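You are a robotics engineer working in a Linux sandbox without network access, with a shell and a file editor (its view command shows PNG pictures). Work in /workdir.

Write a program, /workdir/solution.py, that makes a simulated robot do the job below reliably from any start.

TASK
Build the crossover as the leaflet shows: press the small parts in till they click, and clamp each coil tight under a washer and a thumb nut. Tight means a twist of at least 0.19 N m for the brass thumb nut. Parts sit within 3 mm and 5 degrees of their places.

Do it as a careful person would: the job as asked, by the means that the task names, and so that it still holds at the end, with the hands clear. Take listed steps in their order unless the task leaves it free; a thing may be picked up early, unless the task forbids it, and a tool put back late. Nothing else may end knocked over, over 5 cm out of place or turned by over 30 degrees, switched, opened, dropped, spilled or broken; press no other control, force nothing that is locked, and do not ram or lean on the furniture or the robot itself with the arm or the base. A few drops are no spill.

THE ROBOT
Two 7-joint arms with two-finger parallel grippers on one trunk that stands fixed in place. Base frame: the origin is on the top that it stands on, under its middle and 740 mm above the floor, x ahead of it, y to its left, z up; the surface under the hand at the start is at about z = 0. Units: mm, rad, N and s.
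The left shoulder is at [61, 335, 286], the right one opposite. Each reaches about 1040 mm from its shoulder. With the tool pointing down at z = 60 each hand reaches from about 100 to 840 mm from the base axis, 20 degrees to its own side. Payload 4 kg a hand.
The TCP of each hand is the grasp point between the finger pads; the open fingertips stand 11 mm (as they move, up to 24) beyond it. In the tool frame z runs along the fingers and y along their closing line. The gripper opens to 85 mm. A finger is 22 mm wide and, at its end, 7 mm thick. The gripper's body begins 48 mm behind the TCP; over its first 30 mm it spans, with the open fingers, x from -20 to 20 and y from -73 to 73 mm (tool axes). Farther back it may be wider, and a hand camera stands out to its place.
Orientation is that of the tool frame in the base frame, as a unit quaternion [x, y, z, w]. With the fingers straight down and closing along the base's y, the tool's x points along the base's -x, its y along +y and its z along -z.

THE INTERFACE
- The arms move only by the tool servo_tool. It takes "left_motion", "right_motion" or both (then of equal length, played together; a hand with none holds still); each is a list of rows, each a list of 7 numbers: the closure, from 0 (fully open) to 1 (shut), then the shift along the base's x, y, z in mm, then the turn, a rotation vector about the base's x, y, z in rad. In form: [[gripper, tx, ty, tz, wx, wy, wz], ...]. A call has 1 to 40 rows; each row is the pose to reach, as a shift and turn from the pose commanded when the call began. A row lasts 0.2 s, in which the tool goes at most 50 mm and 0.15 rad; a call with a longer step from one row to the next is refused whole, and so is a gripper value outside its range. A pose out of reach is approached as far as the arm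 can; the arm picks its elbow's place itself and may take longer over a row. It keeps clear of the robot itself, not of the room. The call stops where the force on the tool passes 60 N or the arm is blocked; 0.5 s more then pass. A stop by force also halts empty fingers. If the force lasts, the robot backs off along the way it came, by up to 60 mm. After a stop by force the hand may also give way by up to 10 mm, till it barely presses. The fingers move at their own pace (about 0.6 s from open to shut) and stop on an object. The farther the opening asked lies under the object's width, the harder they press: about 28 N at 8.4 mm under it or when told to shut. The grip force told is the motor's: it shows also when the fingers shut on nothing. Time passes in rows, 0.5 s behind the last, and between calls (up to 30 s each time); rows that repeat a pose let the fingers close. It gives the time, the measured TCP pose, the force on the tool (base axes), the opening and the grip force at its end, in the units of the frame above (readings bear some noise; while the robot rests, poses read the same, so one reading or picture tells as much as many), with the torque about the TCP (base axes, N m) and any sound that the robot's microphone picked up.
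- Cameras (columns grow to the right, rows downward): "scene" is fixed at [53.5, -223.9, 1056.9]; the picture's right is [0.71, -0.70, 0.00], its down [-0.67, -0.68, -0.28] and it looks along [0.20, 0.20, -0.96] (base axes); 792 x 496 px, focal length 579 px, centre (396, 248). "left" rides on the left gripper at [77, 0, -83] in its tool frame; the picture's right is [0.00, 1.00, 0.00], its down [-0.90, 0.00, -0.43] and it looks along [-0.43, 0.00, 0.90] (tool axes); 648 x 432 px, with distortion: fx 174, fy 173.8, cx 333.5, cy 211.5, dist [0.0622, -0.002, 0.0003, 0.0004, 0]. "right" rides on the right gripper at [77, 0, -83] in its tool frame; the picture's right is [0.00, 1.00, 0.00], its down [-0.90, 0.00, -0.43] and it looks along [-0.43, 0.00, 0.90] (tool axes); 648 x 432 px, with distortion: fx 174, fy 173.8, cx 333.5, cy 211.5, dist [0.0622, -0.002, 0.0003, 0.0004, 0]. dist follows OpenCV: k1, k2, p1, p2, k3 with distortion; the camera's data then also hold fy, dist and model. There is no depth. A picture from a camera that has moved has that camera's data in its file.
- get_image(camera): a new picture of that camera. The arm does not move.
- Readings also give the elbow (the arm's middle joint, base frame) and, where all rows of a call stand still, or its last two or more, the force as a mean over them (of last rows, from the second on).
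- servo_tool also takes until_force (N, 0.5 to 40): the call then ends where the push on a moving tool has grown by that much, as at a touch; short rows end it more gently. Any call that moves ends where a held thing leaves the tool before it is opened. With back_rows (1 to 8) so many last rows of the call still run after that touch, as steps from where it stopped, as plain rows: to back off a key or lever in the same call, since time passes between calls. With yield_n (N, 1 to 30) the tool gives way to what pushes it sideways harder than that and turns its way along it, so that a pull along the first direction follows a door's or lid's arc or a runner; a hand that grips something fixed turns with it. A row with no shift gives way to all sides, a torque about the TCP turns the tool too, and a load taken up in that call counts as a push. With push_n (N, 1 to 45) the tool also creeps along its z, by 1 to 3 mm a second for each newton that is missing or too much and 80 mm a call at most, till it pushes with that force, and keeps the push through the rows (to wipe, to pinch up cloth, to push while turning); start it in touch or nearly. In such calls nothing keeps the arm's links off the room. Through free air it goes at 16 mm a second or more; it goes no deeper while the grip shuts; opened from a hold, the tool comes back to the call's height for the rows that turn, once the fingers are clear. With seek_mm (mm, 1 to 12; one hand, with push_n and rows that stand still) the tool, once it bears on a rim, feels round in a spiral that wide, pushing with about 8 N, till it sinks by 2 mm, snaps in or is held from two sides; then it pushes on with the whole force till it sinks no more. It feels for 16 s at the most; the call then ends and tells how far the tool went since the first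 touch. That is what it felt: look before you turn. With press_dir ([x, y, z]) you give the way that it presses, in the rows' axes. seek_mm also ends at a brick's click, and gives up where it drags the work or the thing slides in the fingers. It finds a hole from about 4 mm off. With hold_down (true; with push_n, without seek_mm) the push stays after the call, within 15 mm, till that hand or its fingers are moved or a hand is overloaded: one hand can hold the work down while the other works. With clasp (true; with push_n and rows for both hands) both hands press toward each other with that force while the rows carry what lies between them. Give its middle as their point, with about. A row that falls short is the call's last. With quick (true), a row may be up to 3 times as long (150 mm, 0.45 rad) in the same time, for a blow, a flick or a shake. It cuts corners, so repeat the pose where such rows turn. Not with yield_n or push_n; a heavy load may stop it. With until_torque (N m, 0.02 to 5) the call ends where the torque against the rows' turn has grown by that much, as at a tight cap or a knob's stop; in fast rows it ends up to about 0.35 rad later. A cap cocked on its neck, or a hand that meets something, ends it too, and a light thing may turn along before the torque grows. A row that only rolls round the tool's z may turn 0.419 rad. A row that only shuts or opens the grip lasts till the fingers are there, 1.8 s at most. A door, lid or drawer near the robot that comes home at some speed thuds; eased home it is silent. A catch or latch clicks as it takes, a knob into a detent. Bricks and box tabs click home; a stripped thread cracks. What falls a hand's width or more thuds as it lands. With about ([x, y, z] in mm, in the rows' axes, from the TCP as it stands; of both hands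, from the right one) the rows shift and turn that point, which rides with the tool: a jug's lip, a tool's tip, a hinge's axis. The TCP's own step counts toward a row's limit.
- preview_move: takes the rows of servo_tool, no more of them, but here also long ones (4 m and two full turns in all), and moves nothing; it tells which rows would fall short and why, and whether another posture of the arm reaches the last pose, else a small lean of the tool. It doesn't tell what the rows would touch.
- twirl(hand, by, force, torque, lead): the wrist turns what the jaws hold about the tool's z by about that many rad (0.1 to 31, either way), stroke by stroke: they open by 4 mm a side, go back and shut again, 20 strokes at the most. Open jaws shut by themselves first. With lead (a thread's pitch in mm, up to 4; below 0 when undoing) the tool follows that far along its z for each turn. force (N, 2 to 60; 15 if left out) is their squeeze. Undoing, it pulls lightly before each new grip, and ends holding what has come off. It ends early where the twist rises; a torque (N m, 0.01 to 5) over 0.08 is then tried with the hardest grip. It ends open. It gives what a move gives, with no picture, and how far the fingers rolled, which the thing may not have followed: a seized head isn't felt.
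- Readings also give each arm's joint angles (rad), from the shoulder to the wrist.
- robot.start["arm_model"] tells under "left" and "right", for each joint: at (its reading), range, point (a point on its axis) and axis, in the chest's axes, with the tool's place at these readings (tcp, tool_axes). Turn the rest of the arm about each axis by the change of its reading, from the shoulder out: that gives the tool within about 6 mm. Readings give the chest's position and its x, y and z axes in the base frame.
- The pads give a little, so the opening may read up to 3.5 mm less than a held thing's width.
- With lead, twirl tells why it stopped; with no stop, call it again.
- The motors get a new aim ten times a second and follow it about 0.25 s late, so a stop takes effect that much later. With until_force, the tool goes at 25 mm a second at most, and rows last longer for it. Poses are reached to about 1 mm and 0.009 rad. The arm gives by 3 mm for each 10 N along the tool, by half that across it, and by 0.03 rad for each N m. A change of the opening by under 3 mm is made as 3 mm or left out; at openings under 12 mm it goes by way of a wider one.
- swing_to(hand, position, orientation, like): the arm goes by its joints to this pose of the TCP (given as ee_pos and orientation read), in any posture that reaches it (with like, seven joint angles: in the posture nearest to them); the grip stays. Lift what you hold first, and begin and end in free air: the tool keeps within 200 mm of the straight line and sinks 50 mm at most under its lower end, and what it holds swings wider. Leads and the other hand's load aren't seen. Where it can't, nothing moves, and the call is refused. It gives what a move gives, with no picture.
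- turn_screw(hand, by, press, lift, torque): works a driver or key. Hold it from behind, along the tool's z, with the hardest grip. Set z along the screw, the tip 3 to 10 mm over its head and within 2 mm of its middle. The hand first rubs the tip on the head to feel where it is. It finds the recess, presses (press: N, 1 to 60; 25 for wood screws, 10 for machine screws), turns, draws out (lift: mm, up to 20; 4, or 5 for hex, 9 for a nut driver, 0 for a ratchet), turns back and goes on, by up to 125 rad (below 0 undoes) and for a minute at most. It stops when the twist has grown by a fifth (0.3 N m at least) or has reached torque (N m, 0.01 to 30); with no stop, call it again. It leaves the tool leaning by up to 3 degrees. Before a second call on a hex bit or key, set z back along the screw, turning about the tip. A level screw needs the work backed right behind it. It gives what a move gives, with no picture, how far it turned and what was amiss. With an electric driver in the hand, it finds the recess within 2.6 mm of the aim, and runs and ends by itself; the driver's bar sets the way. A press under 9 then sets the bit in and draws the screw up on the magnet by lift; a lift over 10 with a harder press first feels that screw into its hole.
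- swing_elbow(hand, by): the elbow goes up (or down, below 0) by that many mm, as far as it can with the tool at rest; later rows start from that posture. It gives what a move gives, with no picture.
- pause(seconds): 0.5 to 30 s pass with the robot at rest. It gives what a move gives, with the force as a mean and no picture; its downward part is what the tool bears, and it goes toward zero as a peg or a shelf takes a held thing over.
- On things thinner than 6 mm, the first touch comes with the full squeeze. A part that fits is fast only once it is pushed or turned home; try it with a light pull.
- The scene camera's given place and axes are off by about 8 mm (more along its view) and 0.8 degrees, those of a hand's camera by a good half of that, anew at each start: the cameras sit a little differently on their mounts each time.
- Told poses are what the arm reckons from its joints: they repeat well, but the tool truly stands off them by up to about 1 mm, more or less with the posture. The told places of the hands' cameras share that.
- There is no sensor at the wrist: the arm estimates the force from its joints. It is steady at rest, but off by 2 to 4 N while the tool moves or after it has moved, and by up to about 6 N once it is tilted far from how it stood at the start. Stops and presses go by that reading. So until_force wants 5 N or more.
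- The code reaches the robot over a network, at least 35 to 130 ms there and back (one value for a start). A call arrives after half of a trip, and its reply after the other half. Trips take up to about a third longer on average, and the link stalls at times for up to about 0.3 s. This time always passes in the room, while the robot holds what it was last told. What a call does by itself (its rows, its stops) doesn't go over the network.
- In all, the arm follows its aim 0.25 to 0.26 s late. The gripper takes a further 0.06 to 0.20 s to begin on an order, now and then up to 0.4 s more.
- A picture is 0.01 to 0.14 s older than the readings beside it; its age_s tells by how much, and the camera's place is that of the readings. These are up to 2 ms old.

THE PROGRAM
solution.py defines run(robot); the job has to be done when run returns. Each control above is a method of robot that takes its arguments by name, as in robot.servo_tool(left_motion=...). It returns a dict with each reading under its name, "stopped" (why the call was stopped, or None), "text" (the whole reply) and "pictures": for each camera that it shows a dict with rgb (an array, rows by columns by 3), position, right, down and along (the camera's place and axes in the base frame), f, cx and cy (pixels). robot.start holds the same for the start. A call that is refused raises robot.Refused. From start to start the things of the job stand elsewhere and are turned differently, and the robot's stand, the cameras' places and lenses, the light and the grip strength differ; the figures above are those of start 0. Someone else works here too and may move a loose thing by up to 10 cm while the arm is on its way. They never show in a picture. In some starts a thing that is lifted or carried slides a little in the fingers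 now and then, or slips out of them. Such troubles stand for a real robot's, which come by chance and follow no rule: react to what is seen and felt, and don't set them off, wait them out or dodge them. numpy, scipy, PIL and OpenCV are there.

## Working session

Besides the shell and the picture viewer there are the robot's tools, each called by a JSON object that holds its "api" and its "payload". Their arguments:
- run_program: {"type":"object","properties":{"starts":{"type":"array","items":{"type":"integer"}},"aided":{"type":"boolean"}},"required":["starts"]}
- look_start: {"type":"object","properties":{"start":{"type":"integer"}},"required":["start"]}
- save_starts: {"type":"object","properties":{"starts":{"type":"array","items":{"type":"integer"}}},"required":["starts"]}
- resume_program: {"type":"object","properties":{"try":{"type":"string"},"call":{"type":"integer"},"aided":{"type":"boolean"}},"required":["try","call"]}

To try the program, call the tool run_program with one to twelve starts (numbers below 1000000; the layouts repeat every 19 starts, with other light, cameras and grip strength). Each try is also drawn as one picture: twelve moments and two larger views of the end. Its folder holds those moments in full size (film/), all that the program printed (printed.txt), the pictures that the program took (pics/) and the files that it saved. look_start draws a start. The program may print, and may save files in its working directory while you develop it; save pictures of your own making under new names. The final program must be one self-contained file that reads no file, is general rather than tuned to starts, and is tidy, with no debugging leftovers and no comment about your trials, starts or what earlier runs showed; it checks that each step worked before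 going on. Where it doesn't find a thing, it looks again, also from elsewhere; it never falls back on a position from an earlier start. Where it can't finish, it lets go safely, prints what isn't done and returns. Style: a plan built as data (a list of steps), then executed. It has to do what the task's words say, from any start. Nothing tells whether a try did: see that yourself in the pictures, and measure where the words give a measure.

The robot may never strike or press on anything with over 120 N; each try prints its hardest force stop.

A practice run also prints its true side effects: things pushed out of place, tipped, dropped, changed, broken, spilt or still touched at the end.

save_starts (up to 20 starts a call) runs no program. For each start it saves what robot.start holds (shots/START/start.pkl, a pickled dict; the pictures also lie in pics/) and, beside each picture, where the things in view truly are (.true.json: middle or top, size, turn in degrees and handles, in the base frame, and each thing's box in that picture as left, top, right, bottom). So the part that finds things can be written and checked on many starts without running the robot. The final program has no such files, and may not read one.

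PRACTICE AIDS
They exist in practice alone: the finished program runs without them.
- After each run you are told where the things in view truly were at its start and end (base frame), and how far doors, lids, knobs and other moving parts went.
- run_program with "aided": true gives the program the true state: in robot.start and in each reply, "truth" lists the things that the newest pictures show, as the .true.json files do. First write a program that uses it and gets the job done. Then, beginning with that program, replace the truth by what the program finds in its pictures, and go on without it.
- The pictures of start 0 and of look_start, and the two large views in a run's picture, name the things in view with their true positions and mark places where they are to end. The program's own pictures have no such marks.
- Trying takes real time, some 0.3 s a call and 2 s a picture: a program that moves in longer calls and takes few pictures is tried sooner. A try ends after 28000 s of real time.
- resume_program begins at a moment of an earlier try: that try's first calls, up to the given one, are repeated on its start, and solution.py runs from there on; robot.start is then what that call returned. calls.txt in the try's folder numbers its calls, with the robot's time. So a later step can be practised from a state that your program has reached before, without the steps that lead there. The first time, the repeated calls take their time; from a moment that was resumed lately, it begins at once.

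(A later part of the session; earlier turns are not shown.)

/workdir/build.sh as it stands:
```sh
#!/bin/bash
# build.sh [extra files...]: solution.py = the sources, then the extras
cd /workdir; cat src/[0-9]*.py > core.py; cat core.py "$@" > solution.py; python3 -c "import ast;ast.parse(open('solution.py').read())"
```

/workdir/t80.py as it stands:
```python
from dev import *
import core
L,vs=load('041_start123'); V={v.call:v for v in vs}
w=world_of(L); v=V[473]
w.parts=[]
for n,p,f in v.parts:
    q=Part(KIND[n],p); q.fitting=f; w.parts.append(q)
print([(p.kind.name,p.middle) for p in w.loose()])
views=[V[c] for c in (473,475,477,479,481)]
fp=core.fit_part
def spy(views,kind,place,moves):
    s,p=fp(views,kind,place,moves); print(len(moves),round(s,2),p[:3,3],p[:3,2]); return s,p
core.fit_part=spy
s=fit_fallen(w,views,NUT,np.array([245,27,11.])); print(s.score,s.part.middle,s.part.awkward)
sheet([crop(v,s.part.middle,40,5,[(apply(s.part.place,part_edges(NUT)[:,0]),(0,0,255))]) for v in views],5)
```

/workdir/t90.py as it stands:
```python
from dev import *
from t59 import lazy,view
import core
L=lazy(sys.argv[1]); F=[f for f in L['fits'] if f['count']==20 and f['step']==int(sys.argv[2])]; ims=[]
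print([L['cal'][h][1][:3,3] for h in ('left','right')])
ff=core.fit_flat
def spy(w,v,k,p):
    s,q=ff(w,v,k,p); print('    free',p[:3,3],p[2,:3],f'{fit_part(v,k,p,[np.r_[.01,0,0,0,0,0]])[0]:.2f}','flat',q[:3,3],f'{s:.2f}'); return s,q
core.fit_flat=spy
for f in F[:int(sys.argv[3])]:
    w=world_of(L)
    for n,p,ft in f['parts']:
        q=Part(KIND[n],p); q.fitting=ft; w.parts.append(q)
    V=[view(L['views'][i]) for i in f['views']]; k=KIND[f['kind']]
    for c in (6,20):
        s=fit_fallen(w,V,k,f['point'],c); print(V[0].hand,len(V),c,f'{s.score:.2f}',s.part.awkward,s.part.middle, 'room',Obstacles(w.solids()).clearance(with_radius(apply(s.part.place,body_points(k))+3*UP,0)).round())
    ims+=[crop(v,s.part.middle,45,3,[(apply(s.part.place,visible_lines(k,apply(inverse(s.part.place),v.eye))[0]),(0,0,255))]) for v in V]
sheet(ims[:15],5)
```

```bash
cd /workdir; cat src/70_build.py
```

```text
# ---------------------------------------------------------------- building

CLEAR, HIGH = 105, 335  # heights of a hand: over the work, and over everything on the bench
BERTHS = [(0.9, HIGH), (0.5, HIGH), (0.1, 520), (-0.2, 520)]  # where an idle hand waits: outward angle and height
UNSEEN_BENCH = box_solid(-2000, 2000, -2000, 2000, 280)
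ATTEMPTS, TROUBLES, TWIRLS = 18, 8, 7  # the most for one step
# Calibration poses over the board, and the places that each hand surveys: for the left hand, in the board's frame.
BOARD_VIEWS = [(0, 35, 105, 0, 0), (0, 10, 95, 0, 0.35), (-15, 0, 100, 0.8, -0.3), (0, 0, 130, 1.2, 0),
               (20, 0, 100, 1.57, 0), (0, -25, 100, 2.6, -0.1)]
SURVEY_POINTS = [(-60, -230), (-260, -200), (-280, -10), (-290, 170), (-100, 50)]
BOARD_POINTS = [(0, -60), (-90, -60), (-90, 50), (0, 50)]
OUTER_POINTS = [(-110, -400), (-330, -380), (-450, -180), (-460, 50), (-440, 240)]
SEARCH_ROUNDS = [(195, 0, BOARD_POINTS), (220, 0.8, SURVEY_POINTS), (260, 0, OUTER_POINTS), (300, -0.8, SURVEY_POINTS)]

# How each shape is felt into its fitting: the shifts to try along the hand's x and y, the pushes at each, and how far
# over its seat they aim.
Feel = namedtuple("Feel", "shifts forces aim")
FEELS = {"tube": Feel([(0, 0), (1.4, 0), (-1.4, 0), (0, 1.3), (0, -1.3), (2.8, 0), (-2.8, 0)], (10, 10), 2),
         "block": Feel([(0, 0), (0, -1.5), (0, 1.5), (1.5, 0), (-1.5, 0), *itertools.product((1.3, -1.3), repeat=2),
                        (2.8, 0), (-2.8, 0)], (10, 20), -8),
         "disc": Feel([(0, 0), (2, 0), (-2, 0), (0, 2), (0, -2)], (10, 10), -1)}


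class Builder:
    def __init__(self, robot):
        self.rig = Rig(robot)
        self.world = self.planner = None

    # ---- getting about

    def space(self, hand, opening):
        solids = self.world.solids(hand.part) if self.world else ROBOT_SOLIDS + [UNSEEN_BENCH]
        obstacles = Obstacles(solids + [BENCH_TOP], hand.other.chain.balls(hand.other.angles))
        return Space(hand, obstacles, opening, hand.part and hand.part.kind, hand.held)

    def travel(self, hand, goals, margin=10):
        """Goes to the first of these poses to which there is a free way; tells whether there was one."""
        space = self.space(hand, hand.opening)
        for goal in goals:
            route = space.gap(goal) > margin and space.route(hand.pose, hand.angles, goal)
            if route:
                with contextlib.suppress(Shortfall):
                    hand.drive(route)
                    return True
        return False

    def choose_berth(self, hand):
        space = Space(hand, Obstacles(self.world.solids()), FULL_OPENING)
        berths = [hand.chain.upright([-angle, 0, 0, 0, 0, 0, 0], radius, height)
                  for (angle, height), radius in itertools.product(BERTHS, (400, 330, 270))]
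        hand.berth = max(berths, key=lambda berth: min(space.posture_gap(berth), 30))

    def park(self, hand):
        if not hand.parked:
            goal = tool_pose(hand.chain.forward(hand.berth)[0])
            route = self.space(hand, hand.opening).route(
                hand.pose, hand.angles, goal, endings=[(goal, hand.berth, hand.berth)], escapes=escapes(hand.pose))
            if route is None:
                raise Trouble(f"the {hand.name} hand has no way out of the other's way")
            hand.drive(route)

    def look_over(self, hand, point, height=250, turn=0.0):
        """A picture from straight over a point; None if this hand can't get there."""
        self.park(hand.other)
        poses = []
        for up, yaw in itertools.product((0, 30, 90), (0, 0.8, -0.8, 1.6, -1.6, 2.4, -2.4, np.pi)):
            pose = np.array([0, 0, 0, hand.pose[3] + turn + yaw, -0.1, 0])
            pose[:3] = np.r_[point[:2], height + up] - apply(tool_frame(pose), CAMERA_MOUNT[:3, 3])
            poses.append(pose)
        if not self.travel(hand, poses, margin=30):
            return None
        if hand.opening < FULL_OPENING - 5:
            hand.set_opening(FULL_OPENING)
        return hand.look()

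    # ---- finding things

    def find_bench(self):
        """Looks for the board from high up; till the room is known, the hands only go straight inward."""
        for hand in self.rig.hands:
            hand.aim_opening(FULL_OPENING)
            hand.go(at_height(hand.pose, HIGH))
        views = []
        for x, y, tilt in ((330, 150, -0.1), (360, 130, -0.4), (350, 260, -0.3)):
            for hand in sorted(self.rig.hands, key=lambda hand: hand.side * hand.pose[1]):
                space = self.space(hand, hand.opening)
                for yaw in (0, 0.4, -0.4, 0.8, -0.8):
                    pose = np.array([x, y * hand.side, HIGH, yaw * hand.side, tilt, 0])
                    angles = space.follow(hand.angles, hand.pose, pose, 10)
                    if angles is not None and space.arm_gap(angles) > 10:
                        hand.go(pose)
                        break
                views.append((hand, hand.look()))
            board = find_board([view for _, view in views])
            if board is not None:
                self.world = World(board)
                self.planner = Planner(self.rig, self.world)
                for hand in self.rig.hands:
                    self.choose_berth(hand)
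                return views
        raise Trouble("the board is nowhere to be seen")

    def calibrate_hand(self, hand):
        self.park(hand.other)
        board, views = self.world.board, []
        for up in (0, 25, 50):
            for x, y, z, yaw, tilt in BOARD_VIEWS:
                pose = np.r_[apply(board, (x * hand.side, y, z + up)), heading(board[:3, 1]) + yaw * hand.side, tilt, 0]
                if self.travel(hand, [pose, raised(pose, 40)]):
                    views.append(hand.look())
            fit = calibrate(views, board) if len(views) >= 4 else None
            if fit:
                hand.mount, hand.board = fit
                return views
        raise Trouble(f"the {hand.name} camera doesn't make out the board's print")

    def survey(self, hand, height=250, turn=0.0, points=SURVEY_POINTS):
        views = [self.look_over(hand, apply(self.world.board, (x * hand.side, y, 0)), height, turn * hand.side)
                 for x, y in points]
        return [view for view in views if view]

    def measure_bench(self):
        """Finds the board, calibrates both cameras on it, and finds the leaflet."""
        overviews = self.find_bench()
        views = []
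        for hand in self.rig.hands:
            own = self.calibrate_hand(hand)
            hand.bench = bench_colour(own, hand.board)
            for view in own + [view for taker, view in overviews if taker is hand]:
                view.mount, view.bench = hand.mount, hand.bench
                views.append(view)
        self.world = self.planner.world = World(self.rig.hands[0].board)
        leaflet = find_leaflet(self.world, views)
        if leaflet is not None:
            self.world.leaflet, self.world.leaflet_half = leaflet, LEAFLET_HALF + 6

    def find_parts(self):
        left, right = self.rig.hands
        update_parts(self.world, self.survey(right) + self.survey(left))
        if self.world.missing():
            update_parts(self.world, self.survey(left, 200, 0.8) + self.survey(right, 200, 0.8))

    def look_round(self, point):
        """Close pictures of a point from above and from all sides, as far as one hand can take them."""
        best = []
        for hand in self.planner.hands_for(point):
            if len(best) < 3:
                views = [self.look_over(hand, point + shift, 195) for shift in (0, *ring(70, 0, 4))]
                best = max(best, [view for view in views if view], key=len)
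        return best

    def searches(self, points):
        """Sets of pictures: round these points, and then ever farther over the bench."""
        for point in points:
            yield self.look_round(point)
        for search_round in SEARCH_ROUNDS:
            for hand in self.rig.hands:
                yield self.survey(hand, *search_round)

    def inspections(self, kind, points):
        """Sightings from close by of whatever may be a missing part of this kind."""
        visited = []
        for views in filter(None, self.searches(points)):
            update_parts(self.world, views, skip=kind.colour)
            for point in leads(self.world, views, kind):
                if all(np.linalg.norm((point - other)[:2]) > 15 for other in visited):
                    visited.append(point)
                    near = len(views) > 2 and np.linalg.norm((point - views[0].eye)[:2]) < 25
                    yield fit_fallen(self.world, views if near else self.look_round(point) or views, kind, point)

    def search(self, kind):
        """Makes sure of where the parts of a kind are. Weak sightings only count once all has been searched."""
        lost, weak = [part for part in self.world.loose(kind) if part.doubted], []
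        self.world.parts = [part for part in self.world.parts if part not in lost]
        for seen in self.inspections(kind, [part.middle for part in lost]) if kind in self.world.missing() else ():
            if seen.score > SURE:
                self.world.parts.append(seen.part)
            elif seen.score > LEAD:
                weak.append(seen)
            if kind not in self.world.missing():
                return
        self.world.parts += best_reading(weak, [kind] * self.world.missing()[kind])
        if not self.world.loose(kind):
            raise Trouble(f"no {kind.name} is to be seen")

    # ---- taking and laying down

    def pick(self, move):
        """Takes the part; tells False if it no longer lies as the move was planned."""
        hand, part, grasp = move.hand, move.part, move.grasp
        self.park(hand.other)
        hand.drive(move.route, grasp.opening)
        update_parts(self.world, [hand.look()])
        if part.doubted or part not in self.world.parts:
            return False
        pose = facing_like(tool_pose(part.place @ inverse(grasp.held)), grasp.pose)
        obstacles = self.planner.obstacles(hand, part, more=())
        if (np.abs((pose - grasp.pose) / (8, 8, 3, 0.15, 0.1, 0.1)).max() > 1
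                or grasp_gap(hand, obstacles, pose, grasp.width, grasp.opening) < min(0.5, grasp.gap - 0.7)):
            return False
        part.doubted = True
        hand.go(raised(pose, HOVER - 8))
        if hand.feel_to(pose) and hand.feel_to(pose) and hand.pose[2] > pose[2] + 2:
            raise Trouble(f"the fingers met something on the way down to the {part.kind.name}")
        without_pins = max(side for side in part.kind.size if side <= grasp.width)
        if not hand.grips(grasp.width, without_pins):
            hand.set_opening(grasp.opening)
            raise Trouble(f"the fingers didn't get the {part.kind.name} squarely")
        hand.part, hand.held = part, centred(inverse(hand.tool) @ part.place, grasp.held)
        hand.origin = hand.tool @ hand.held
        hand.rise()
        return True

    def drag(self, hand, part, route, shift):
        """Slides a part aside under the shut fingertips."""
        self.planner.drags += 1
        self.park(hand.other)
        hand.drive(route, 0)
        part.doubted = True
        hand.go(raised(route.goal, 10 - HOVER))
        if hand.feel_to(raised(route.goal, -7 - HOVER), force=8, step=2.5):
            hand.servo(between([hand.pose, hand.pose + np.r_[shift, 0, 0, 0]], 3), push_n=10)
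            hand.aim, part.place = hand.tool, frame(shift) @ part.place
        hand.rise()

    def carry(self, hand, goals, hover, fitting=""):
        """Brings the held part over one of the goals and tells which; None if none can be had."""
        found = self.planner.delivery(hand, hand.part, hand.held, hand.opening, hand.pose, hand.angles,
                                      goals, hover, fitting)
        if found is None:
            return None
        hand.drive(found[1])
        return found[0]

    def let_go(self, hand):
        part = hand.give_up_part()
        hand.set_opening(hand.opening + 9)
        return part

    def lay_down(self, hand, planned=None):
        """Lays the held part on the bench, or else back as it was found. Only a plain, planned move leaves no doubt."""
        part = hand.part
        places = self.planner.free_places(part, hand.pose, lying_turn(part.kind)) + [hand.origin]
        for place in places if planned is None else [planned] + places:
            goal = self.carry(hand, resting_poses(place, part.kind, hand.held, hand.opening), HOVER)
            if goal is not None:
                hand.feel_to(raised(goal, -0.5), force=8)
                self.let_go(hand)
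                plain = not part.awkward and place is planned and np.allclose(place[2, :3], lying_turn(part.kind)[2])
                part.place, part.awkward, part.doubted = place, False, not plain
                hand.rise()
                return
        raise Failure(f"there is no room to lay the {part.kind.name} down")

    # ---- the leaflet's actions; each begins with the part in the hand

    def over_seat(self, hand, step):
        """Holds the part over its seat and checks how it sits in the fingers; gives the tool's pose at the seat."""
        hover = seat_hover(step)
        goal = self.carry(hand, seat_poses(step, hand.board, hand.held), hover, step.fitting)
        if goal is None:
            raise Trouble(f"there is no way to bring the {step.kind.name} to {step.fitting}")
        seat, view = tool_frame(goal) @ hand.held, hand.look()
        hand.held = measure_carried(view, step.kind, hand.held)
        if step.kind == NUT and carried_askew(view, NUT, hand.held):
            raise Trouble("the thumb nut isn't upright in the fingers")
        goal = tool_pose(seat @ inverse(hand.held))
        hand.go(raised(goal, hover - 3))
        return goal

    def feel_in(self, hand, step):
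        """Lowers the part into its fitting, a little aside if it bears on a rim; gives the tool's pose at the seat."""
        seat, feel = self.over_seat(hand, step), FEELS[step.kind.shape]
        self.rig.clicked = False
        for shift in feel.shifts:
            goal = np.r_[apply(level_frame(*seat[:3], seat[3]), (*shift, 0)), seat[3:]]
            if any(shift):
                hand.go(at_height(goal, hand.pose[2] + 2.5))
            for force in feel.forces:
                if self.rig.clicked or not hand.feel_to(raised(goal, feel.aim), force, step=2.5):
                    break
                goal[:2] = hand.pose[:2]
                if hand.pose[2] < goal[2] + feel.aim + 2.5:
                    break
            height = hand.pose[2] - goal[2]
            if self.rig.clicked or -4 < height < step.kind.entry:
                return goal
            if height < 0:
                break
        raise Trouble(f"the {step.kind.name} doesn't find its way in")

    def fingertips_click(self, hand, top):
        """Presses on a point with the shut fingertips; tells whether the part under them clicked."""
        pose = np.r_[top + UP * fingertip(0), hand.pose[3], 0, 0]
        hand.aim_opening(0)
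        hand.go(raised(pose, 24))
        hand.go(raised(pose, 11))
        for force in (24, 36):
            hand.feel_to(raised(pose, -0.5 * force - 2), force, step=1.5)
            if self.rig.clicked:
                return True
        hand.go(raised(pose, 24))
        return self.rig.clicked

    def press_in(self, hand, step):
        """Sets the part in its clip or socket and presses on its top till it clicks; else takes it back."""
        goal = self.feel_in(hand, step)
        grip, width = hand.pose, hand.opening
        part = self.let_go(hand)
        if self.rig.clicked:
            return
        hand.rise(step.kind.size[2] + 14)
        if self.fingertips_click(hand, apply(tool_frame(goal) @ hand.held, UP * step.kind.size[2] / 2)):
            return
        hand.aim_opening(width + 9)
        hand.go(raised(grip, HOVER))
        hand.feel_to(grip)
        if hand.grips(width):
            hand.part = part
        else:
            hand.set_opening(width + 9)
        raise Trouble(f"the {step.kind.name} doesn't click in")

    def slide_on(self, hand, step):
        self.feel_in(hand, step)
        self.let_go(hand)

    def is_tight(self, hand):
        """Twists on with the hardest grip. On a tight nut the pads ride over its facets, which spreads them."""
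        if not hand.grips(NUT.size[0]):
            return False
        openings = [hand.opening]
        for _ in range(9):
            hand.servo([tool_pose(hand.aim) - (0, 0, 0, 0.06, 0, 0)] * 2)
            openings.append(hand.opening)
        hand.set_opening(NUT.size[0] + 10)
        return np.ptp(openings) > 0.45

    def screw_on(self, hand, step):
        """Sets the nut on its stud and twirls it down till it is tight."""
        lowest = self.feel_in(hand, step)[2]
        (x, y, _), z = self.let_go(hand).middle, hand.pose[2]
        for _ in range(TWIRLS):
            hand.go(np.array([x, y, max(z, lowest), hand.pose[3], 0, 0]))
            reply = hand.call("twirl", hand=hand.name, by=31, force=15, torque=NUT_TORQUE, lead=THREAD_PITCH)
            hand.aim_opening(NUT.size[0] + 10)
            z -= THREAD_PITCH * abs(reply.get("fingers rolled", 0)) / (2 * np.pi)
            if hand.opening < NUT.size[0] - 4:
                raise Trouble("the thumb nut has come off its stud")
            if reply["stopped"] and z < lowest + 3 and self.is_tight(hand):
                return
        raise Failure("the thumb nut doesn't come tight")

    # ---- a whole step

    def choose_move(self, step):
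        self.search(step.kind)
        move = self.planner.choose(step)
        if move is None:
            for part in self.world.loose(step.kind):
                part.doubted = True
            for hand in self.rig.hands:
                self.park(hand)
            raise Trouble(f"there is no safe way to take the {step.kind.name}")
        return move

    def make_move(self, step, move):
        """One pick and place: to the step's seat, or to a place from where the part is better to take."""
        hand, part = move.hand, move.part
        if not self.pick(move):
            return
        if move.rest is not None:
            self.lay_down(hand, move.rest)
            return
        getattr(self, step.action)(hand, step)
        part.place, part.fitting, part.doubted = hand.board @ frame(step.seat), step.fitting, False

    def free_hands(self):
        """Lifts the hands off the work and lays down what they still hold."""
        for hand in self.rig.hands:
            if hand.pose[2] < CLEAR - 10:
                hand.rise(CLEAR - hand.pose[2])
            if hand.part:
                self.lay_down(hand)

    def do(self, step):
        troubles, self.planner.failed, self.planner.drags = 0, [], 0
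        for hand in self.rig.hands:
            hand.barred = []
        for _ in range(ATTEMPTS):
            move = None
            try:
                self.free_hands()
                move = self.choose_move(step)
                if isinstance(move, Drag):
                    self.drag(*move)
                else:
                    self.make_move(step, move)
            except Trouble as trouble:
                print(f"{step.fitting}: {trouble}")
                troubles += 1
                self.planner.failed += [move] if isinstance(move, Move) else []
            if any((part.kind, part.fitting) == (step.kind, step.fitting) for part in self.world.parts):
                return
            if troubles == TROUBLES:
                break
        raise Failure(f"the {step.kind.name} could not be fitted")

    def stand_clear(self):
        """Puts down whatever is still held and takes both hands away."""
        for action in (self.free_hands, self.put_down_here, *[functools.partial(self.park, h) for h in self.rig.hands]):
            try:
                action()
            except Failure as failure:
                print(failure)

    def put_down_here(self):
        for hand in self.rig.hands:
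            if hand.part:
                hand.feel_to(at_height(hand.pose, 0), force=8)
                self.let_go(hand)
                hand.rise()


def run(robot):
    builder, todo = Builder(robot), list(PLAN)
    try:
        builder.measure_bench()
        builder.find_parts()
        while todo:
            builder.do(todo[0])
            todo.pop(0)
    except Failure as failure:
        print(f"Stopped: {failure}")
    if builder.world:
        builder.stand_clear()
    for step in todo:
        print(f"Not done: {step.kind.name} at {step.fitting}")
    if not todo:
        print("The crossover is built.")
```

```bash
cd /workdir; cat src/00_head.py src/10_job.py src/55_world.py src/57_parts.py
```

```text
"""Builds the loudspeaker crossover that the leaflet shows.

The hand cameras find the board, calibrate themselves on its print and find the loose parts.
Every path is tried on a model of the arm and the bench before it is driven. Units: mm, rad, N.
"""
import contextlib
import functools
import itertools
from collections import Counter, namedtuple

import cv2
import numpy as np
from scipy.optimize import least_squares, linear_sum_assignment
from scipy.spatial.distance import cdist
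from scipy.spatial.transform import Rotation

# ---------------------------------------------------------------- the job

# A part's own frame: x along it, z up as it sits on the board, the origin in its body's middle.
# grip is how far the fingertips stay above its underside, entry the height over its seat under which it can only be
# in its fitting, and pitch the spacing of its pins.
Kind = namedtuple("Kind", "name shape size colour grip entry pitch")
BLUE = Kind("blue capacitor", "tube", (30, 16, 16), "blue", 5, 7.4, 0)
YELLOW = Kind("yellow capacitor", "tube", (38, 20, 20), "yellow", 7, 7.4, 0)
RED = Kind("red capacitor", "tube", (46, 26, 26), "red", 9, 9, 0)
FUSE = Kind("fuse", "tube", (38, 12, 12), "white", 3, 5.7, 0)
RESISTOR = Kind("resistor", "block", (48, 13, 13), "white", 1.8, 4.5, 36)
PLUG = Kind("terminal plug", "block", (27, 15, 18), "green", 1.8, 4.5, 14)
LARGE_COIL = Kind("large coil", "disc", (54, 54, 26), "coil", 9, 7.3, 0)
SMALL_COIL = Kind("small coil", "disc", (42, 42, 20), "coil", 6, 7.3, 0)
WASHER = Kind("washer", "disc", (28, 28, 8), "white", 1.8, 7.3, 0)
NUT = Kind("thumb nut", "disc", (26, 26, 15), "brass", 4, 7.3, 0)
PIN_LENGTH = 8
HOLE_RADIUS = 3.8
NUT_HUB = 6
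FUSE_CAP = 8
THREAD_PITCH = 1.0
NUT_TORQUE = 0.3

# The leaflet's steps. A seat is the middle of the fitted part in the board's frame: x to the
# right as the print reads, y away from the reader, z above the bench.
Step = namedtuple("Step", "action kind fitting seat")
PLAN = [
    Step("press_in", BLUE, "3.3 uF", (0, -29, 24)),
    Step("press_in", YELLOW, "6.8 uF", (0, 12, 26)),
    Step("press_in", RED, "15 uF", (0, 58, 29)),
    Step("press_in", RESISTOR, "R1", (-80, -21, 27.5)),
    Step("press_in", RESISTOR, "R2", (82, -12, 27.5)),
    Step("press_in", FUSE, "2 A", (82, -58, 22)),
    Step("press_in", PLUG, "IN", (-80, -64, 30)),
    Step("press_in", PLUG, "OUT", (0, -67, 30)),
    Step("slide_on", LARGE_COIL, "left stud", (-80, 38, 25)),
    Step("slide_on", SMALL_COIL, "right stud", (82, 44, 22)),
    Step("slide_on", WASHER, "left stud", (-80, 38, 42)),
    Step("slide_on", WASHER, "right stud", (82, 44, 36)),
    Step("screw_on", NUT, "left stud", (-80, 38, 53.5)),
    Step("screw_on", NUT, "right stud", (82, 44, 47.5)),
]

# The board's drawing, and the fixed things of its bench, in the board's frame.
BOARD_TOP = 12
BOARD_HALF = (124.3, 84.3)
PRINTED_RINGS = [(-79.3, 37.45, 28.3), (81.35, 43.5, 22.4)]
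FITTING_TOPS = {"3.3 uF": 27, "6.8 uF": 28, "15 uF": 31, "2 A": 27, "R1": 21, "R2": 21, "IN": 21, "OUT": 21,
                "left stud": 53, "right stud": 47}
PLATE = (190, 350, -115, 115, 12)
BENCH_BOXES = [  # x from, x to, y from, y to, top
    (-125, 125, -85, 85, BOARD_TOP),
    (-140, -92, -100, -54, 9), (92, 140, -100, -54, 9),
    (-140, -92, 54, 100, 9), (92, 140, 54, 100, 9),
    PLATE,
    (434, 586, -140, 140, 12), (449, 600, -135, 135, 96),  # the next job's rack and its boards
    (575, 1500, 145, 400, 280), (620, 1500, -130, 145, 40),
    (-720, -540, -100, 400, 60), (-1500, -720, -100, 400, 280),  # the next bench's tray and tools
    (-3000, 3000, 350, 1000, 3000),  # the wall
]
WORK_AREA = (-540, 590, -425, 345)
LEAFLET_PROFILE = [(-96.5, 0), (38, 265), (66, 265), (96.5, 0)]
LEAFLET_HALF = 210

# ---------------------------------------------------------------- the bench and its parts

BENCH_TOP = np.array([[0.0, 0.0, 1.0, 0.0]])
PART_NORMALS = np.vstack([ALL_ROUND, spin(UP, np.pi / 8).dot(ring(1, 0, 8).T).T])


class Part:
    def __init__(self, kind, place, awkward=False, doubted=False):
        self.kind, self.place = kind, place
        self.awkward = awkward  # whether it lies on the board or leans on something
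        self.doubted = doubted  # whether it has to be looked for before it is taken
        self.fitting = None     # where it is fitted, once it is

    @property
    def middle(self):
        return self.place[:3, 3]

    def solid(self):
        return moved_solid(solid_round(outer_points(self.kind), PART_NORMALS), self.place)


def part_balls(kind):
    points = outer_points(kind)
    points = points if kind.shape == "block" else points[::3]
    return np.vstack([with_radius(points, 0), with_radius(points * (0, 1, 1), 0), [0, 0, 0, min(kind.size) / 2]])


def leaflet_points(leaflet, half=LEAFLET_HALF):
    return apply(leaflet, [(x, y, z) for x in (-half, half) for y, z in LEAFLET_PROFILE])


def fitting_solids(step):
    """A stud, a socket, or a clip's two cradles and two end posts."""
    (x, y, _), top = step.seat, FITTING_TOPS[step.fitting]
    length, width = np.array(step.kind.size[:2]) / 2
    if step.kind.shape == "disc":
        return [column_solid(x, y, 3.5, top)]
    if step.kind.shape == "block":
        return [box_solid(x - length, x + length, y - width, y + width, top)]
    return [box_solid(x + side * start, x + side * end, y - half, y + half, top) for side in (-1, 1)
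            for start, end, half in ((length - 8.5, length - 2.5, width + 3.5), (length, length + 3, 3.5))]


class World:
    """What is known of the bench. Till the leaflet is measured, it gets all the room it may take."""

    def __init__(self, board):
        self.board, self.parts = board, []
        self.leaflet, self.leaflet_half = board @ frame((0, 195, 0)), LEAFLET_HALF + 100
        self.fixed = ROBOT_SOLIDS + [moved_solid(box_solid(*box), board) for box in BENCH_BOXES]
        self.fittings = {step.fitting: [moved_solid(solid, board) for solid in fitting_solids(step)] for step in PLAN}

    def loose(self, kind=None):
        return [part for part in self.parts if part.fitting is None and kind in (None, part.kind)]

    def missing(self):
        return Counter(step.kind for step in PLAN) - Counter(part.kind for part in self.parts)

    def furniture(self):
        face = (0, LEAFLET_PROFILE[0][1] - LEAFLET_PROFILE[1][1], LEAFLET_PROFILE[1][0] - LEAFLET_PROFILE[0][0])
        normals = np.vstack([ALL_ROUND, grid((-200, 0, 200), [0], [0]) + face]) @ self.leaflet[:3, :3].T
        return self.fixed + [solid_round(leaflet_points(self.leaflet, self.leaflet_half), normals)]

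    def solids(self, without=None, fitting=""):
        """Everything but the bench top; a part, or a fitting with what is on it, may be left out."""
        fittings = [solid for name, solids in self.fittings.items() if name != fitting for solid in solids]
        parts = [part.solid() for part in self.parts if part is not without and part.fitting != fitting]
        return self.furniture() + fittings + parts

    def screens(self):
        """What may hide a loose part from a camera."""
        return Obstacles(self.furniture() + [part.solid() for part in self.parts if part.fitting])

    def on_board(self, point):
        return np.all(np.abs(apply(inverse(self.board), point)[:2]) < BOARD_HALF)

    def support(self, points):
        """The height of the bench, or of the board or plate on it, under each point."""
        x, y, _ = np.moveaxis(apply(inverse(self.board), points), -1, 0)
        return np.max([top * ((x0 < x) & (x < x1) & (y0 < y) & (y < y1))
                       for x0, x1, y0, y1, top in BENCH_BOXES if top <= BOARD_TOP], axis=0)

    def ground(self, step):
        """A grid of points on the work area."""
        points = plan_points(self.board, WORK_AREA[:2], WORK_AREA[2:], 0, step)
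        points[..., 2] = self.support(points)
        return points

# ---------------------------------------------------------------- finding the parts

Sighting = namedtuple("Sighting", "score part")
PLAN_STEP = 2.5
STILL_THERE, SEEN = 0.3, 0.4  # the scores that confirm a known part and add a new one
DOUBTED, UNSEEN = 0.42, 1.5  # the scores of a known part that isn't confirmed, and of one out of view


def bench_colour(views, board):
    points = apply(board, np.vstack([grid(range(-260, -150, 6), range(-150, 60, 6), [0]),
                                     grid(range(-150, 260, 6), range(-200, -125, 6), [0])]))
    samples = []
    for view in views:
        pixels = view.project(points)[None]
        samples.append(view.sample(pixels)[view.sample(pixels, view.open_mask) > 0])
    samples = np.vstack(samples) + 1
    return np.median(samples / samples[:, 1:2], axis=0) * np.median(samples[:, 1])


def plan_view(views, points, names, hidden=None, widest=1.05):
    """Some colour maps at a grid of points, blended from the views that see them most steeply."""
    total, weights = np.zeros((*points.shape[:2], len(names)), np.float32), np.full(points.shape[:2], 1e-6)
    for view in views:
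        steepness = unit(view.eye - points)[..., 2]
        inside = steepness > np.cos(widest)
        if not inside.any():
            continue
        window = np.ix_(inside.any(axis=1), inside.any(axis=0))
        pixels = view.project(points[window])
        weight = view.sample(pixels, view.open_mask) * (inside * steepness ** 6)[window]
        if hidden:
            some = points[window][::4, ::4]
            free = hidden.in_sight(view.eye, some.reshape(-1, 3) + 5 * UP).reshape(some.shape[:2])
            weight *= cv2.resize(free.astype(np.float32), weight.shape[::-1]) > 0.99
        total[window] += np.dstack([view.share_of(name, pixels) * weight for name in names])
        weights[window] += weight
    return dict(zip(names, np.moveaxis(total / weights[..., None].astype(np.float32), 2, 0)))


def match_shape(plan, reach, outside, yaws):
    """For each point of a plan view, how well a shape stands out from its rim there, and at which yaw."""
    cells = np.ceil(reach / PLAN_STEP + 4) * PLAN_STEP
    patch = plan_points(np.eye(4), (-cells, cells + 1), (-cells, cells + 1), 0, PLAN_STEP)
    scores = []
    for yaw in yaws:
        distance = outside(patch @ spin(UP, yaw))
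        inner, rim = distance < 0, (distance > 2) & (distance < 9)
        scores.append(cv2.filter2D(plan, -1, (inner / inner.sum() - rim / rim.sum()).astype(np.float32)))
    return np.max(scores, axis=0), np.asarray(yaws)[np.argmax(scores, axis=0)]


def find_leaflet(world, views):
    """The frame of the standing leaflet, from the white margin along its foot; None if it isn't seen."""
    def outside(points):
        return np.where(points[..., 1] > 10, 99, np.maximum(np.abs(points[..., 0]) - LEAFLET_HALF, -points[..., 1]))

    points = plan_points(world.board, (-400, 400), (92, 270), 0, PLAN_STEP)
    plan = plan_view(views, points, ["plain"], widest=1.25)["plain"]
    scores, yaws = match_shape(plan, LEAFLET_HALF, outside, np.arange(-0.3, 0.3, 0.01))
    best = np.unravel_index(scores.argmax(), scores.shape)
    foot = frame(points[best], world.board[:3, :3] @ spin(UP, yaws[best]))
    return foot @ frame((0, -LEAFLET_PROFILE[0][0] - 4, 0)) if scores[best] > 0.3 else None


def prism_edges(corners, low, high):
    """Rows for points on an upright prism's edges: place, stretch of edge, and the normals of the two faces."""
    sides = np.roll(corners, -1, axis=0) - corners
    normals = unit(np.cross(sides, UP))
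    lines = [(corner + z * UP, side, normal, up * UP)
             for corner, side, normal in zip(corners, sides, normals) for z, up in ((low, -1), (high, 1))]
    lines += [(corner + low * UP, (high - low) * UP, before, after)
              for corner, before, after in zip(corners, np.roll(normals, 1, axis=0), normals)]
    rows = []
    for start, stretch, *faces in lines:
        count = int(np.ceil(np.linalg.norm(stretch) / 3))
        rows += [(start + stretch * (k + 0.5) / count, stretch / count, *faces) for k in range(count)]
    return np.array(rows)


@functools.cache
def part_edges(kind):
    x, y, z = np.array(kind.size) / 2
    if kind.shape == "block":
        return prism_edges(np.array([(-x, -y, 0), (x, -y, 0), (x, y, 0), (-x, y, 0)]), -z, z)
    if kind.shape == "tube":
        bands = [(point * y + side * (x - FUSE_CAP) * UP, np.cross(UP, point) * 2, point, point)
                 for point in ring(1, 0, 24) for side in (-1, 1) if kind == FUSE]
        return np.array([*prism_edges(ring(y, 0, 24), -x, x), *bands])[..., ::-1]
    hole = [(point * HOLE_RADIUS + side * z * UP, np.cross(UP, point) * 4, side * UP, side * UP)
            for point in ring(1, 0, 16) for side in (-1, 1)]
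    return np.vstack([prism_edges(ring(x, 0, 40), -z + NUT_HUB * (kind == NUT), z), hole])


def visible_lines(kind, eye):
    """What an eye in a part's frame sees of it: points, their stretches, ways outward and kinds of line."""
    points, stretches, first, second = np.moveaxis(part_edges(kind), 1, 0)
    facing = [((eye - points) * face).sum(axis=1) > 0 for face in (first, second)]
    outline = facing[0] ^ facing[1]
    shown = outline | facing[0] & facing[1] & (np.abs((first * second).sum(axis=1) - 0.75) > 0.245)
    lines = [points[shown], stretches[shown], (first + second)[shown], np.where(outline, "outline", "crease")[shown]]
    if kind.pitch:
        pins = np.vstack([pin_points(kind, out) for out in (2.5, 4, 5.5, 7)])
        pins = pins[Obstacles([solid_round(body_points(kind) * 1.1, ALL_ROUND)]).in_sight(eye, pins)]
        more = [pins, np.tile(3 * UP, (len(pins), 1)), pins * (1, 0, 0), np.full(len(pins), "pin")]
        lines = [np.concatenate(pair) for pair in zip(lines, more)]
    return lines


def line_evidence(view, kind, place, moves, reach):
    """For each line of a part in a view: its weight, how it shifts with the moves, and the evidence across it."""
    points, stretches, outward, sorts = visible_lines(kind, apply(inverse(place), view.eye))
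    pixels = view.project(apply(place, points))
    along = 10 * (view.project(apply(place, points + stretches / 10)) - pixels)
    lengths = np.linalg.norm(along, axis=1) + 1e-6
    along /= lengths[:, None]
    across = along[:, ::-1] * (1, -1)
    across *= np.sign(((view.project(apply(place, points + outward / 10)) - pixels) * across).sum(axis=1))[:, None]
    shifts = np.array([10 * ((view.project(apply(place @ nudge(move / 10), points)) - pixels) * across).sum(axis=1)
                       for move in moves])
    span = int(4 * reach * np.abs(shifts).sum(axis=0).max().clip(0, 40)) + 16
    line = pixels[:, None] + across[:, None] * np.arange(-span, span + 1)[:, None] / 4
    shade = np.sqrt(sum(view.sample(line + k * along[:, None]) for k in (-0.8, 0, 0.8)) / 3)
    shade = cv2.GaussianBlur(shade, (9, 1), 1.5)
    colour = view.share_of(kind.colour, line)

    def beside(values, by):
        return np.roll(values, by, axis=1), np.roll(values, -by, axis=1)

    step = np.linalg.norm(np.subtract(*beside(shade, 2)), axis=2)
    step = step / (step + 1.0)
    evidence = 2 * (step - cv2.GaussianBlur(step, (33, 1), 8))
    inside, outside = beside(cv2.blur(colour, (9, 1)), 6)
    evidence += 0.7 * (inside - outside) * (sorts == "outline")[:, None]
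    contrasts = [shade - side for side in (shade, *beside(shade, 7))]
    ridge = np.linalg.norm(np.median(contrasts, axis=0), axis=2)
    evidence = np.where((sorts == "pin")[:, None], 3 * ridge / (ridge + 0.6) - 1, evidence)
    clear = cv2.erode(view.sample(line, view.open_mask), np.ones((1, 13), np.uint8))
    return lengths * clear[:, span], shifts, evidence * clear


def fit_part(views, kind, place, moves):
    """Moves a part, by up to these moves in its own frame, till its lines match; gives the score and the place."""
    moves = np.array(moves, float)
    tries = grid(*[np.linspace(-1, 1, {1: 21, 2: 15, 3: 11, 4: 7}.get(len(moves), 5))] * len(moves))
    for reach in (1, 0.3, 0.1):
        total, weight = np.zeros(len(tries)), 1e-6
        for view in views:
            weights, shifts, evidence = line_evidence(view, kind, place, moves, reach)
            index = np.clip(4 * reach * tries @ shifts + evidence.shape[1] / 2, 0, evidence.shape[1] - 1).astype(int)
            total += evidence[np.arange(len(weights)), index] @ weights
            weight += weights.sum()
        place = place @ nudge(reach * tries[total.argmax()] @ moves)
    return total.max() / weight, place


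def moves_of(kind, axes, shifts, turns):
    """Shifts along and turns about these axes in a part's frame, without those that wouldn't show."""
    moves = [np.r_[by * axis, 0, 0, 0] for axis, by in zip(axes, shifts) if by]
    return moves + [np.r_[0, 0, 0, by * axis] for axis, by in zip(axes, turns)
                    if by and abs(axis @ round_axis(kind)) < 0.9]


def best_views(views, kind, place, hidden):
    """The few views that show a part at this place best."""
    corners, ranked = apply(place, body_points(kind)), []
    for view in views:
        way = view.eye - place[:3, 3]
        share, detail = view.sample(view.project(corners)[None], view.open_mask).mean(), way[2] / (way @ way)
        central = -unit(way) @ (view.tool @ view.mount)[:3, 2] > 0.6
        if central and share > 0.6 and detail > 1 / 650 and hidden.in_sight(view.eye, place[None, :3, 3] + 8 * UP)[0]:
            ranked.append((share ** 3 * detail, view))
    ranked.sort(key=lambda pair: -pair[0])
    return [view for rank, view in ranked[:3] if rank > 0.3 * ranked[0][0]]


def guesses(world, views, kinds):
    """Where the plan view shows the colour and the outline of a part that lies the usual way: rough parts."""
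    ground, names = world.ground(PLAN_STEP), sorted({kind.colour for kind in kinds})
    plans = {z: plan_view(views, ground + z * UP, names, world.screens()) for z in (10, 22)}
    for kind in kinds:
        half = np.abs(lying_turn(kind)) @ kind.size / 2

        def outside(points):
            if kind.shape == "disc":
                return np.linalg.norm(points, axis=2) - half[0]
            return (np.abs(points) - half)[..., :2].max(axis=2)

        plan = plans[10 if half[2] < 10 else 22][kind.colour]
        yaws = np.arange(1 if kind.shape == "disc" else 12) * np.pi / 12
        scores, yaws = match_shape(plan, np.hypot(*half[:2]), outside, yaws)
        peaks = (scores > 0.35) & (scores == cv2.dilate(scores, np.ones((11, 11), np.uint8)))
        for point, yaw in zip(ground[peaks], yaws[peaks]):
            for flip in (0, np.pi) if kind.pitch else [0]:
                turn = world.board[:3, :3] @ spin(UP, yaw + flip) @ lying_turn(kind)
                yield Part(kind, frame(point + half[2] * UP, turn))


def sliding(kind, place, shift, turn=0.0):
    """The moves of a part that stays on what it lies on."""
    return moves_of(kind, place[:3, :3], (shift, shift, 0), (0, 0, turn))


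def sight(views, part, hidden):
    """The score and the place of the best fit near a part's place; None if no view shows that place.
    The views may disagree by the little that the arms misjudge."""
    views = best_views(views, part.kind, part.place, hidden)
    if not views:
        return None
    place = fit_part(views, part.kind, part.place, sliding(part.kind, part.place, 6, 0.2))[1]
    scores = [fit_part([view], part.kind, place, sliding(part.kind, place, 2))[0] for view in views]
    return np.average(scores, weights=(3, 2, 1)[:len(views)]), place


def overlaps(part, others):
    core = with_radius(apply(part.place, part_balls(part.kind)[:, :3] * 0.6), 0)
    return any(np.linalg.norm(other.middle - part.middle) < 60 and Obstacles([other.solid()]).clearance(core) < 0
               for other in others)


def best_reading(found, kinds):
    """From scored parts that may overlap, those that together explain the most, at most one for each wanted kind."""
    sites = []
    for score, part in sorted(found, key=lambda pair: -pair[0]):
        site = next((site for site in sites if overlaps(part, [site[0][1]])), None)
        if site is None:
            sites.append(site := [])
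        site.append((score, part))
    # A fuse's outline also fits on a resistor, but not the other way round.
    sites = [[pair for pair in site if pair[1].kind != FUSE or all(part.kind != RESISTOR for _, part in site)]
             for site in sites]
    table = [[next((pair for pair in site if pair[1].kind == kind), (0, None)) for site in sites] for kind in kinds]
    gains = np.array([[max(0, score - 0.2) for score, _ in row] for row in table]).reshape(len(kinds), len(sites))
    return [table[row][column][1] for row, column in zip(*linear_sum_assignment(-gains)) if gains[row, column]]


def update_parts(world, views, skip=None):
    """Takes in what these views show: known parts are followed or put in doubt, and new ones are added
    that lie the usual way beside the board. No new parts are looked for of the colour to skip."""
    hidden, found = world.screens(), []

    def in_the_open(place):
        return hidden.clearance(with_radius([place[:3, 3]], 0)) > 2 and not world.on_board(place[:3, 3])

    for part in world.loose():
        seen = None if part.awkward else sight(views, part, hidden)
        if seen is None:
            found.append(Sighting(DOUBTED if part.doubted else UNSEEN, part))
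        elif seen[0] > STILL_THERE:
            part.place, part.doubted = seen[1], False
            found.append(Sighting(seen[0] + 0.04, part))
        else:
            part.doubted = True
            found.append(Sighting(DOUBTED, part))
    for part in guesses(world, views, dict.fromkeys(step.kind for step in PLAN if step.kind.colour != skip)):
        seen = in_the_open(part.place) and sight(views, part, hidden)
        if seen and seen[0] > SEEN and in_the_open(seen[1]):
            leans = np.ptp(world.support(apply(seen[1], 0.8 * body_points(part.kind)))) > 0
            found.append(Sighting(seen[0], Part(part.kind, seen[1], awkward=leans, doubted=leans)))
    world.parts = [part for part in world.parts if part.fitting]
    world.parts += best_reading(found, list(world.missing().elements()))


def measure_carried(view, kind, held):
    """A carried part's frame in the fingers, which is new only where the picture clearly shows that it has slid.
    The picture gives the line of sight to the part, which has most likely come to that line by sinking."""
    place = view.tool @ held
    across = unit(np.cross(view.tool[:3, 1], place[:3, 3] - view.eye))
    way = across * (1, 1, 10)
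    sinking = np.r_[place[:3, :3].T @ unit(way) * -np.sign(way[2]), 0, 0, 0]
    firm = fit_part([view], kind, place, [0.8 * sinking])[0]
    score, slid = fit_part([view], kind, place @ nudge(4 * sinking), [2.4 * sinking])
    return inverse(view.tool) @ slid if score > firm + 0.15 else held


def carried_askew(view, kind, held):
    """Whether the picture fits a carried part better once that is turned far about the line of the jaws."""
    def score(angle, play):
        turned = frame(held[:3, 3], spin((0, 1, 0), angle) @ held[:3, :3])
        return fit_part([view], kind, view.tool @ turned, moves_of(kind, turned[:3, :3], (3, 1, 3), (0, play, 0)))[0]

    return max(score(angle, 0.2) for angle in np.arange(2, 15) * np.pi / 8) > score(0, 0) + 0.03
```

```bash
cd /workdir; cp -r src src_bak8b 2>/dev/null; ./build.sh; export OPENBLAS_NUM_THREADS=1; python3 t90.py 044_start125 9 3 & python3 t90.py 044_start126 8 3 > /tmp/b.txt; wait; cat /tmp/b.txt; cat src/20_geom.py | sed -n 1,140p
```

```text
[array([340.49,  69.66,  -1.29]), array([340.09,  70.49,  -0.14])]
    free [440.18 282.47   8.1 ] [-0.02  0.    1.  ] 0.70 flat [439.88 282.09  10.  ] 0.64
left 5 6 1.10 True [440.18 282.47   8.1 ] room 37.0
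    free [440.18 282.47   8.1 ] [-0.02  0.    1.  ] 0.70 flat [439.88 282.09  10.  ] 0.64
left 5 20 1.10 True [440.18 282.47   8.1 ] room 37.0
    free [411.04 269.44   7.8 ] [0.01 0.   1.  ] 0.69 flat [410.99 269.18  10.  ] 0.61
left 5 6 1.08 True [411.04 269.44   7.8 ] room 39.0
    free [411.04 269.44   7.8 ] [0.01 0.   1.  ] 0.69 flat [410.99 269.18  10.  ] 0.61
left 5 20 1.08 True [411.04 269.44   7.8 ] room 39.0
    free [411.29 268.28   8.4 ] [-0.02  0.    1.  ] 0.76 flat [411.29 268.02  10.  ] 0.70
left 5 6 1.15 True [411.29 268.28   8.4 ] room 38.0
    free [411.29 268.28   8.4 ] [-0.02  0.    1.  ] 0.76 flat [411.29 268.02  10.  ] 0.70
left 5 20 1.15 True [411.29 268.28   8.4 ] room 38.0
[array([261.35,   6.65,  -0.08]), array([261.34,   7.54,   0.16])]
    free [205.45 380.64  35.46] [ 0.19 -0.    0.98] 0.33 flat [208.8  383.86  13.  ] 0.11
left 1 6 0.00 True [205.45 380.64  35.46] room 34.0
    free [204.88 378.34  41.38] [ 0.27 -0.    0.96] 0.32 flat [205.91 379.89  13.  ] 0.04
left 1 20 0.00 True [204.88 378.34  41.38] room 37.0
    free [204.73 396.13   7.03] [-0.31 -0.    0.95] 0.81 flat [206.23 391.98  13.  ] 0.63
left 1 6 1.21 True [204.73 396.13   7.03] room 42.0
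    free [204.73 396.13   7.03] [-0.31 -0.    0.95] 0.81 flat [206.23 391.98  13.  ] 0.63
left 1 20 1.21 True [204.73 396.13   7.03] room 42.0
    free [204.65 393.67  10.18] [0.08 0.   1.  ] 0.59 flat [204.73 391.62  13.  ] 0.61
right 1 6 0.99 False [204.73 391.62  13.  ] room 41.0
    free [204.65 393.67  10.18] [0.08 0.   1.  ] 0.59 flat [204.73 391.62  13.  ] 0.61
right 1 20 0.99 False [204.73 391.62  13.  ] room 41.0
# ---------------------------------------------------------------- geometry

UP = np.array([0.0, 0.0, 1.0])
FINGERS_DOWN = np.diag([-1.0, 1.0, -1.0])


def spin(axis, angle):
    """The rotation matrix for a turn about a unit axis."""
    return cv2.Rodrigues(np.multiply(axis, float(angle)))[0]


def frame(position, rotation=np.eye(3)):
    result = np.eye(4)
    result[:3, :3], result[:3, 3] = rotation, position
    return result


def level_frame(x, y, z, yaw):
    return frame((x, y, z), spin(UP, yaw))


def nudge(change):
    """A frame from a shift and a rotation vector."""
    return frame(change[:3], cv2.Rodrigues(np.array(change[3:6], float))[0])


def apply(transform, points):
    return np.asarray(points, float) @ transform[:3, :3].T + transform[:3, 3]


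def inverse(transform):
    return np.linalg.inv(transform)


def turn_between(start, end):
    return cv2.Rodrigues(end @ start.T)[0].ravel()


def wrap(angle):
    return (angle + np.pi) % (2 * np.pi) - np.pi


def levelled(place):
    """A frame turned by as little as brings one of its axes upright."""
    up = place[2, :3]
    axis = np.sign(up) * (np.arange(3) == np.abs(up).argmax())
    return place @ frame((0, 0, 0), Rotation.align_vectors(up, axis)[0].as_matrix())


def unit(vector):
    return vector / np.linalg.norm(vector, axis=-1, keepdims=True)


def ramp(values, zero, one):
    return np.clip((values - zero) / (one - zero), 0, 1)


def heading(vector):
    return np.arctan2(vector[1], vector[0])


def level(angle):
    return np.array([np.cos(angle), np.sin(angle), 0.0])


def tool_frame(pose):
    """A tool pose is [x, y, z, yaw, tilt, roll]; a positive tilt leans the hand to its camera's side."""
    turn = spin(UP, pose[3]) @ spin((1, 0, 0), pose[5]) @ spin((0, -1, 0), pose[4])
    return frame(pose[:3], turn @ FINGERS_DOWN)


def tool_pose(transform):
    yaw, roll, pitch = Rotation.from_matrix(transform[:3, :3] @ FINGERS_DOWN).as_euler("ZXY")
    return np.r_[transform[:3, 3], yaw, -pitch, roll]


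def at_height(pose, z):
    return np.r_[pose[:2], z, pose[3:]]


def raised(pose, by):
    return at_height(pose, pose[2] + by)


def backed(pose, by):
    return np.r_[pose[:3] - by * tool_frame(pose)[:3, 2], pose[3:]]


def facing_like(pose, other):
    """The same pose, with its yaw told within half a turn of the other's."""
    return np.r_[pose[:3], other[3] + wrap(pose[3] - other[3]), pose[4:]]


def alike(pose, other):
    return all(np.abs(facing_like(other, pose) - pose) < (18, 18, 18, 0.2, 0.1, 1))


def between(waypoints, step=22.0, turn=0.13):
    """Closely spaced poses along the waypoints, without the first."""
    poses = []
    for start, end in zip(waypoints, waypoints[1:]):
        change = end - start
        count = np.ceil(max(np.linalg.norm(change[:3]) / step, np.linalg.norm(change[3:]) / turn, 1))
        poses += [start + change * f for f in np.arange(1, count + 1) / count]
    return poses


def grid(*axes):
    return np.array(list(itertools.product(*axes)), float)


def ring(radius, z, count=32):
    angles = np.arange(count) * 2 * np.pi / count
    return np.c_[radius * np.cos(angles), radius * np.sin(angles), np.full(count, z)]


@functools.cache
def body_points(kind):
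    """The corners of a part's body, in its own frame."""
    half = np.array(kind.size) / 2
    if kind.shape == "block":
        return grid(*[(-h, h) for h in half])
    if kind.shape == "disc":
        return np.vstack([ring(half[0], z, 48) for z in (-half[2], half[2])])
    return np.vstack([ring(half[1], x, 24) for x in (-half[0], half[0])])[:, ::-1]


@functools.cache
def symmetries(kind):
    """The turns after which a part is the same again."""
    if kind.shape == "disc":
        flips = (0,) if kind == NUT else (0, 2)
        turns = grid(flips, np.arange(16) / 4)
    else:
        turns = grid(np.arange(8) / 2 if kind.shape == "tube" else [0], (0, 2))
    return [frame((0, 0, 0), spin(UP, b) @ spin((1, 0, 0), a)) for a, b in turns * np.pi / 2]


def round_axis(kind):
    return {"tube": np.array([1.0, 0, 0]), "disc": UP, "block": np.zeros(3)}[kind.shape]
```

```bash
cd /workdir; export OPENBLAS_NUM_THREADS=1; (timeout 560 python3 t60.py 0 > /tmp/old0.txt 2>&1 &  timeout 560 python3 t60.py 1 > /tmp/old1.txt 2>&1; wait); wc -l /tmp/old*.txt; python3 t80.py | tail -8
```

```text
  40 /tmp/old0.txt
  40 /tmp/old1.txt
  80 total
5 0.26 [247.01  27.18  13.03] [-0.78  0.08 -0.62]
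5 0.3 [242.16  26.06  13.27] [ 0.66  0.44 -0.61]
5 0.24 [244.56  26.68  10.15] [ 0.17  0.76 -0.62]
5 0.49 [246.15  27.7   12.31] [-0.82 -0.16  0.55]
5 0.36 [242.16  27.31  11.97] [ 0.72  0.03 -0.7 ]
3 0.26 [243.09  27.04  13.  ] [-0.99 -0.14 -0.  ]
3 0.22 [248.44  27.83  13.  ] [1.   0.06 0.  ]
0.8720875538944104 [246.15  27.7   12.31] True
```

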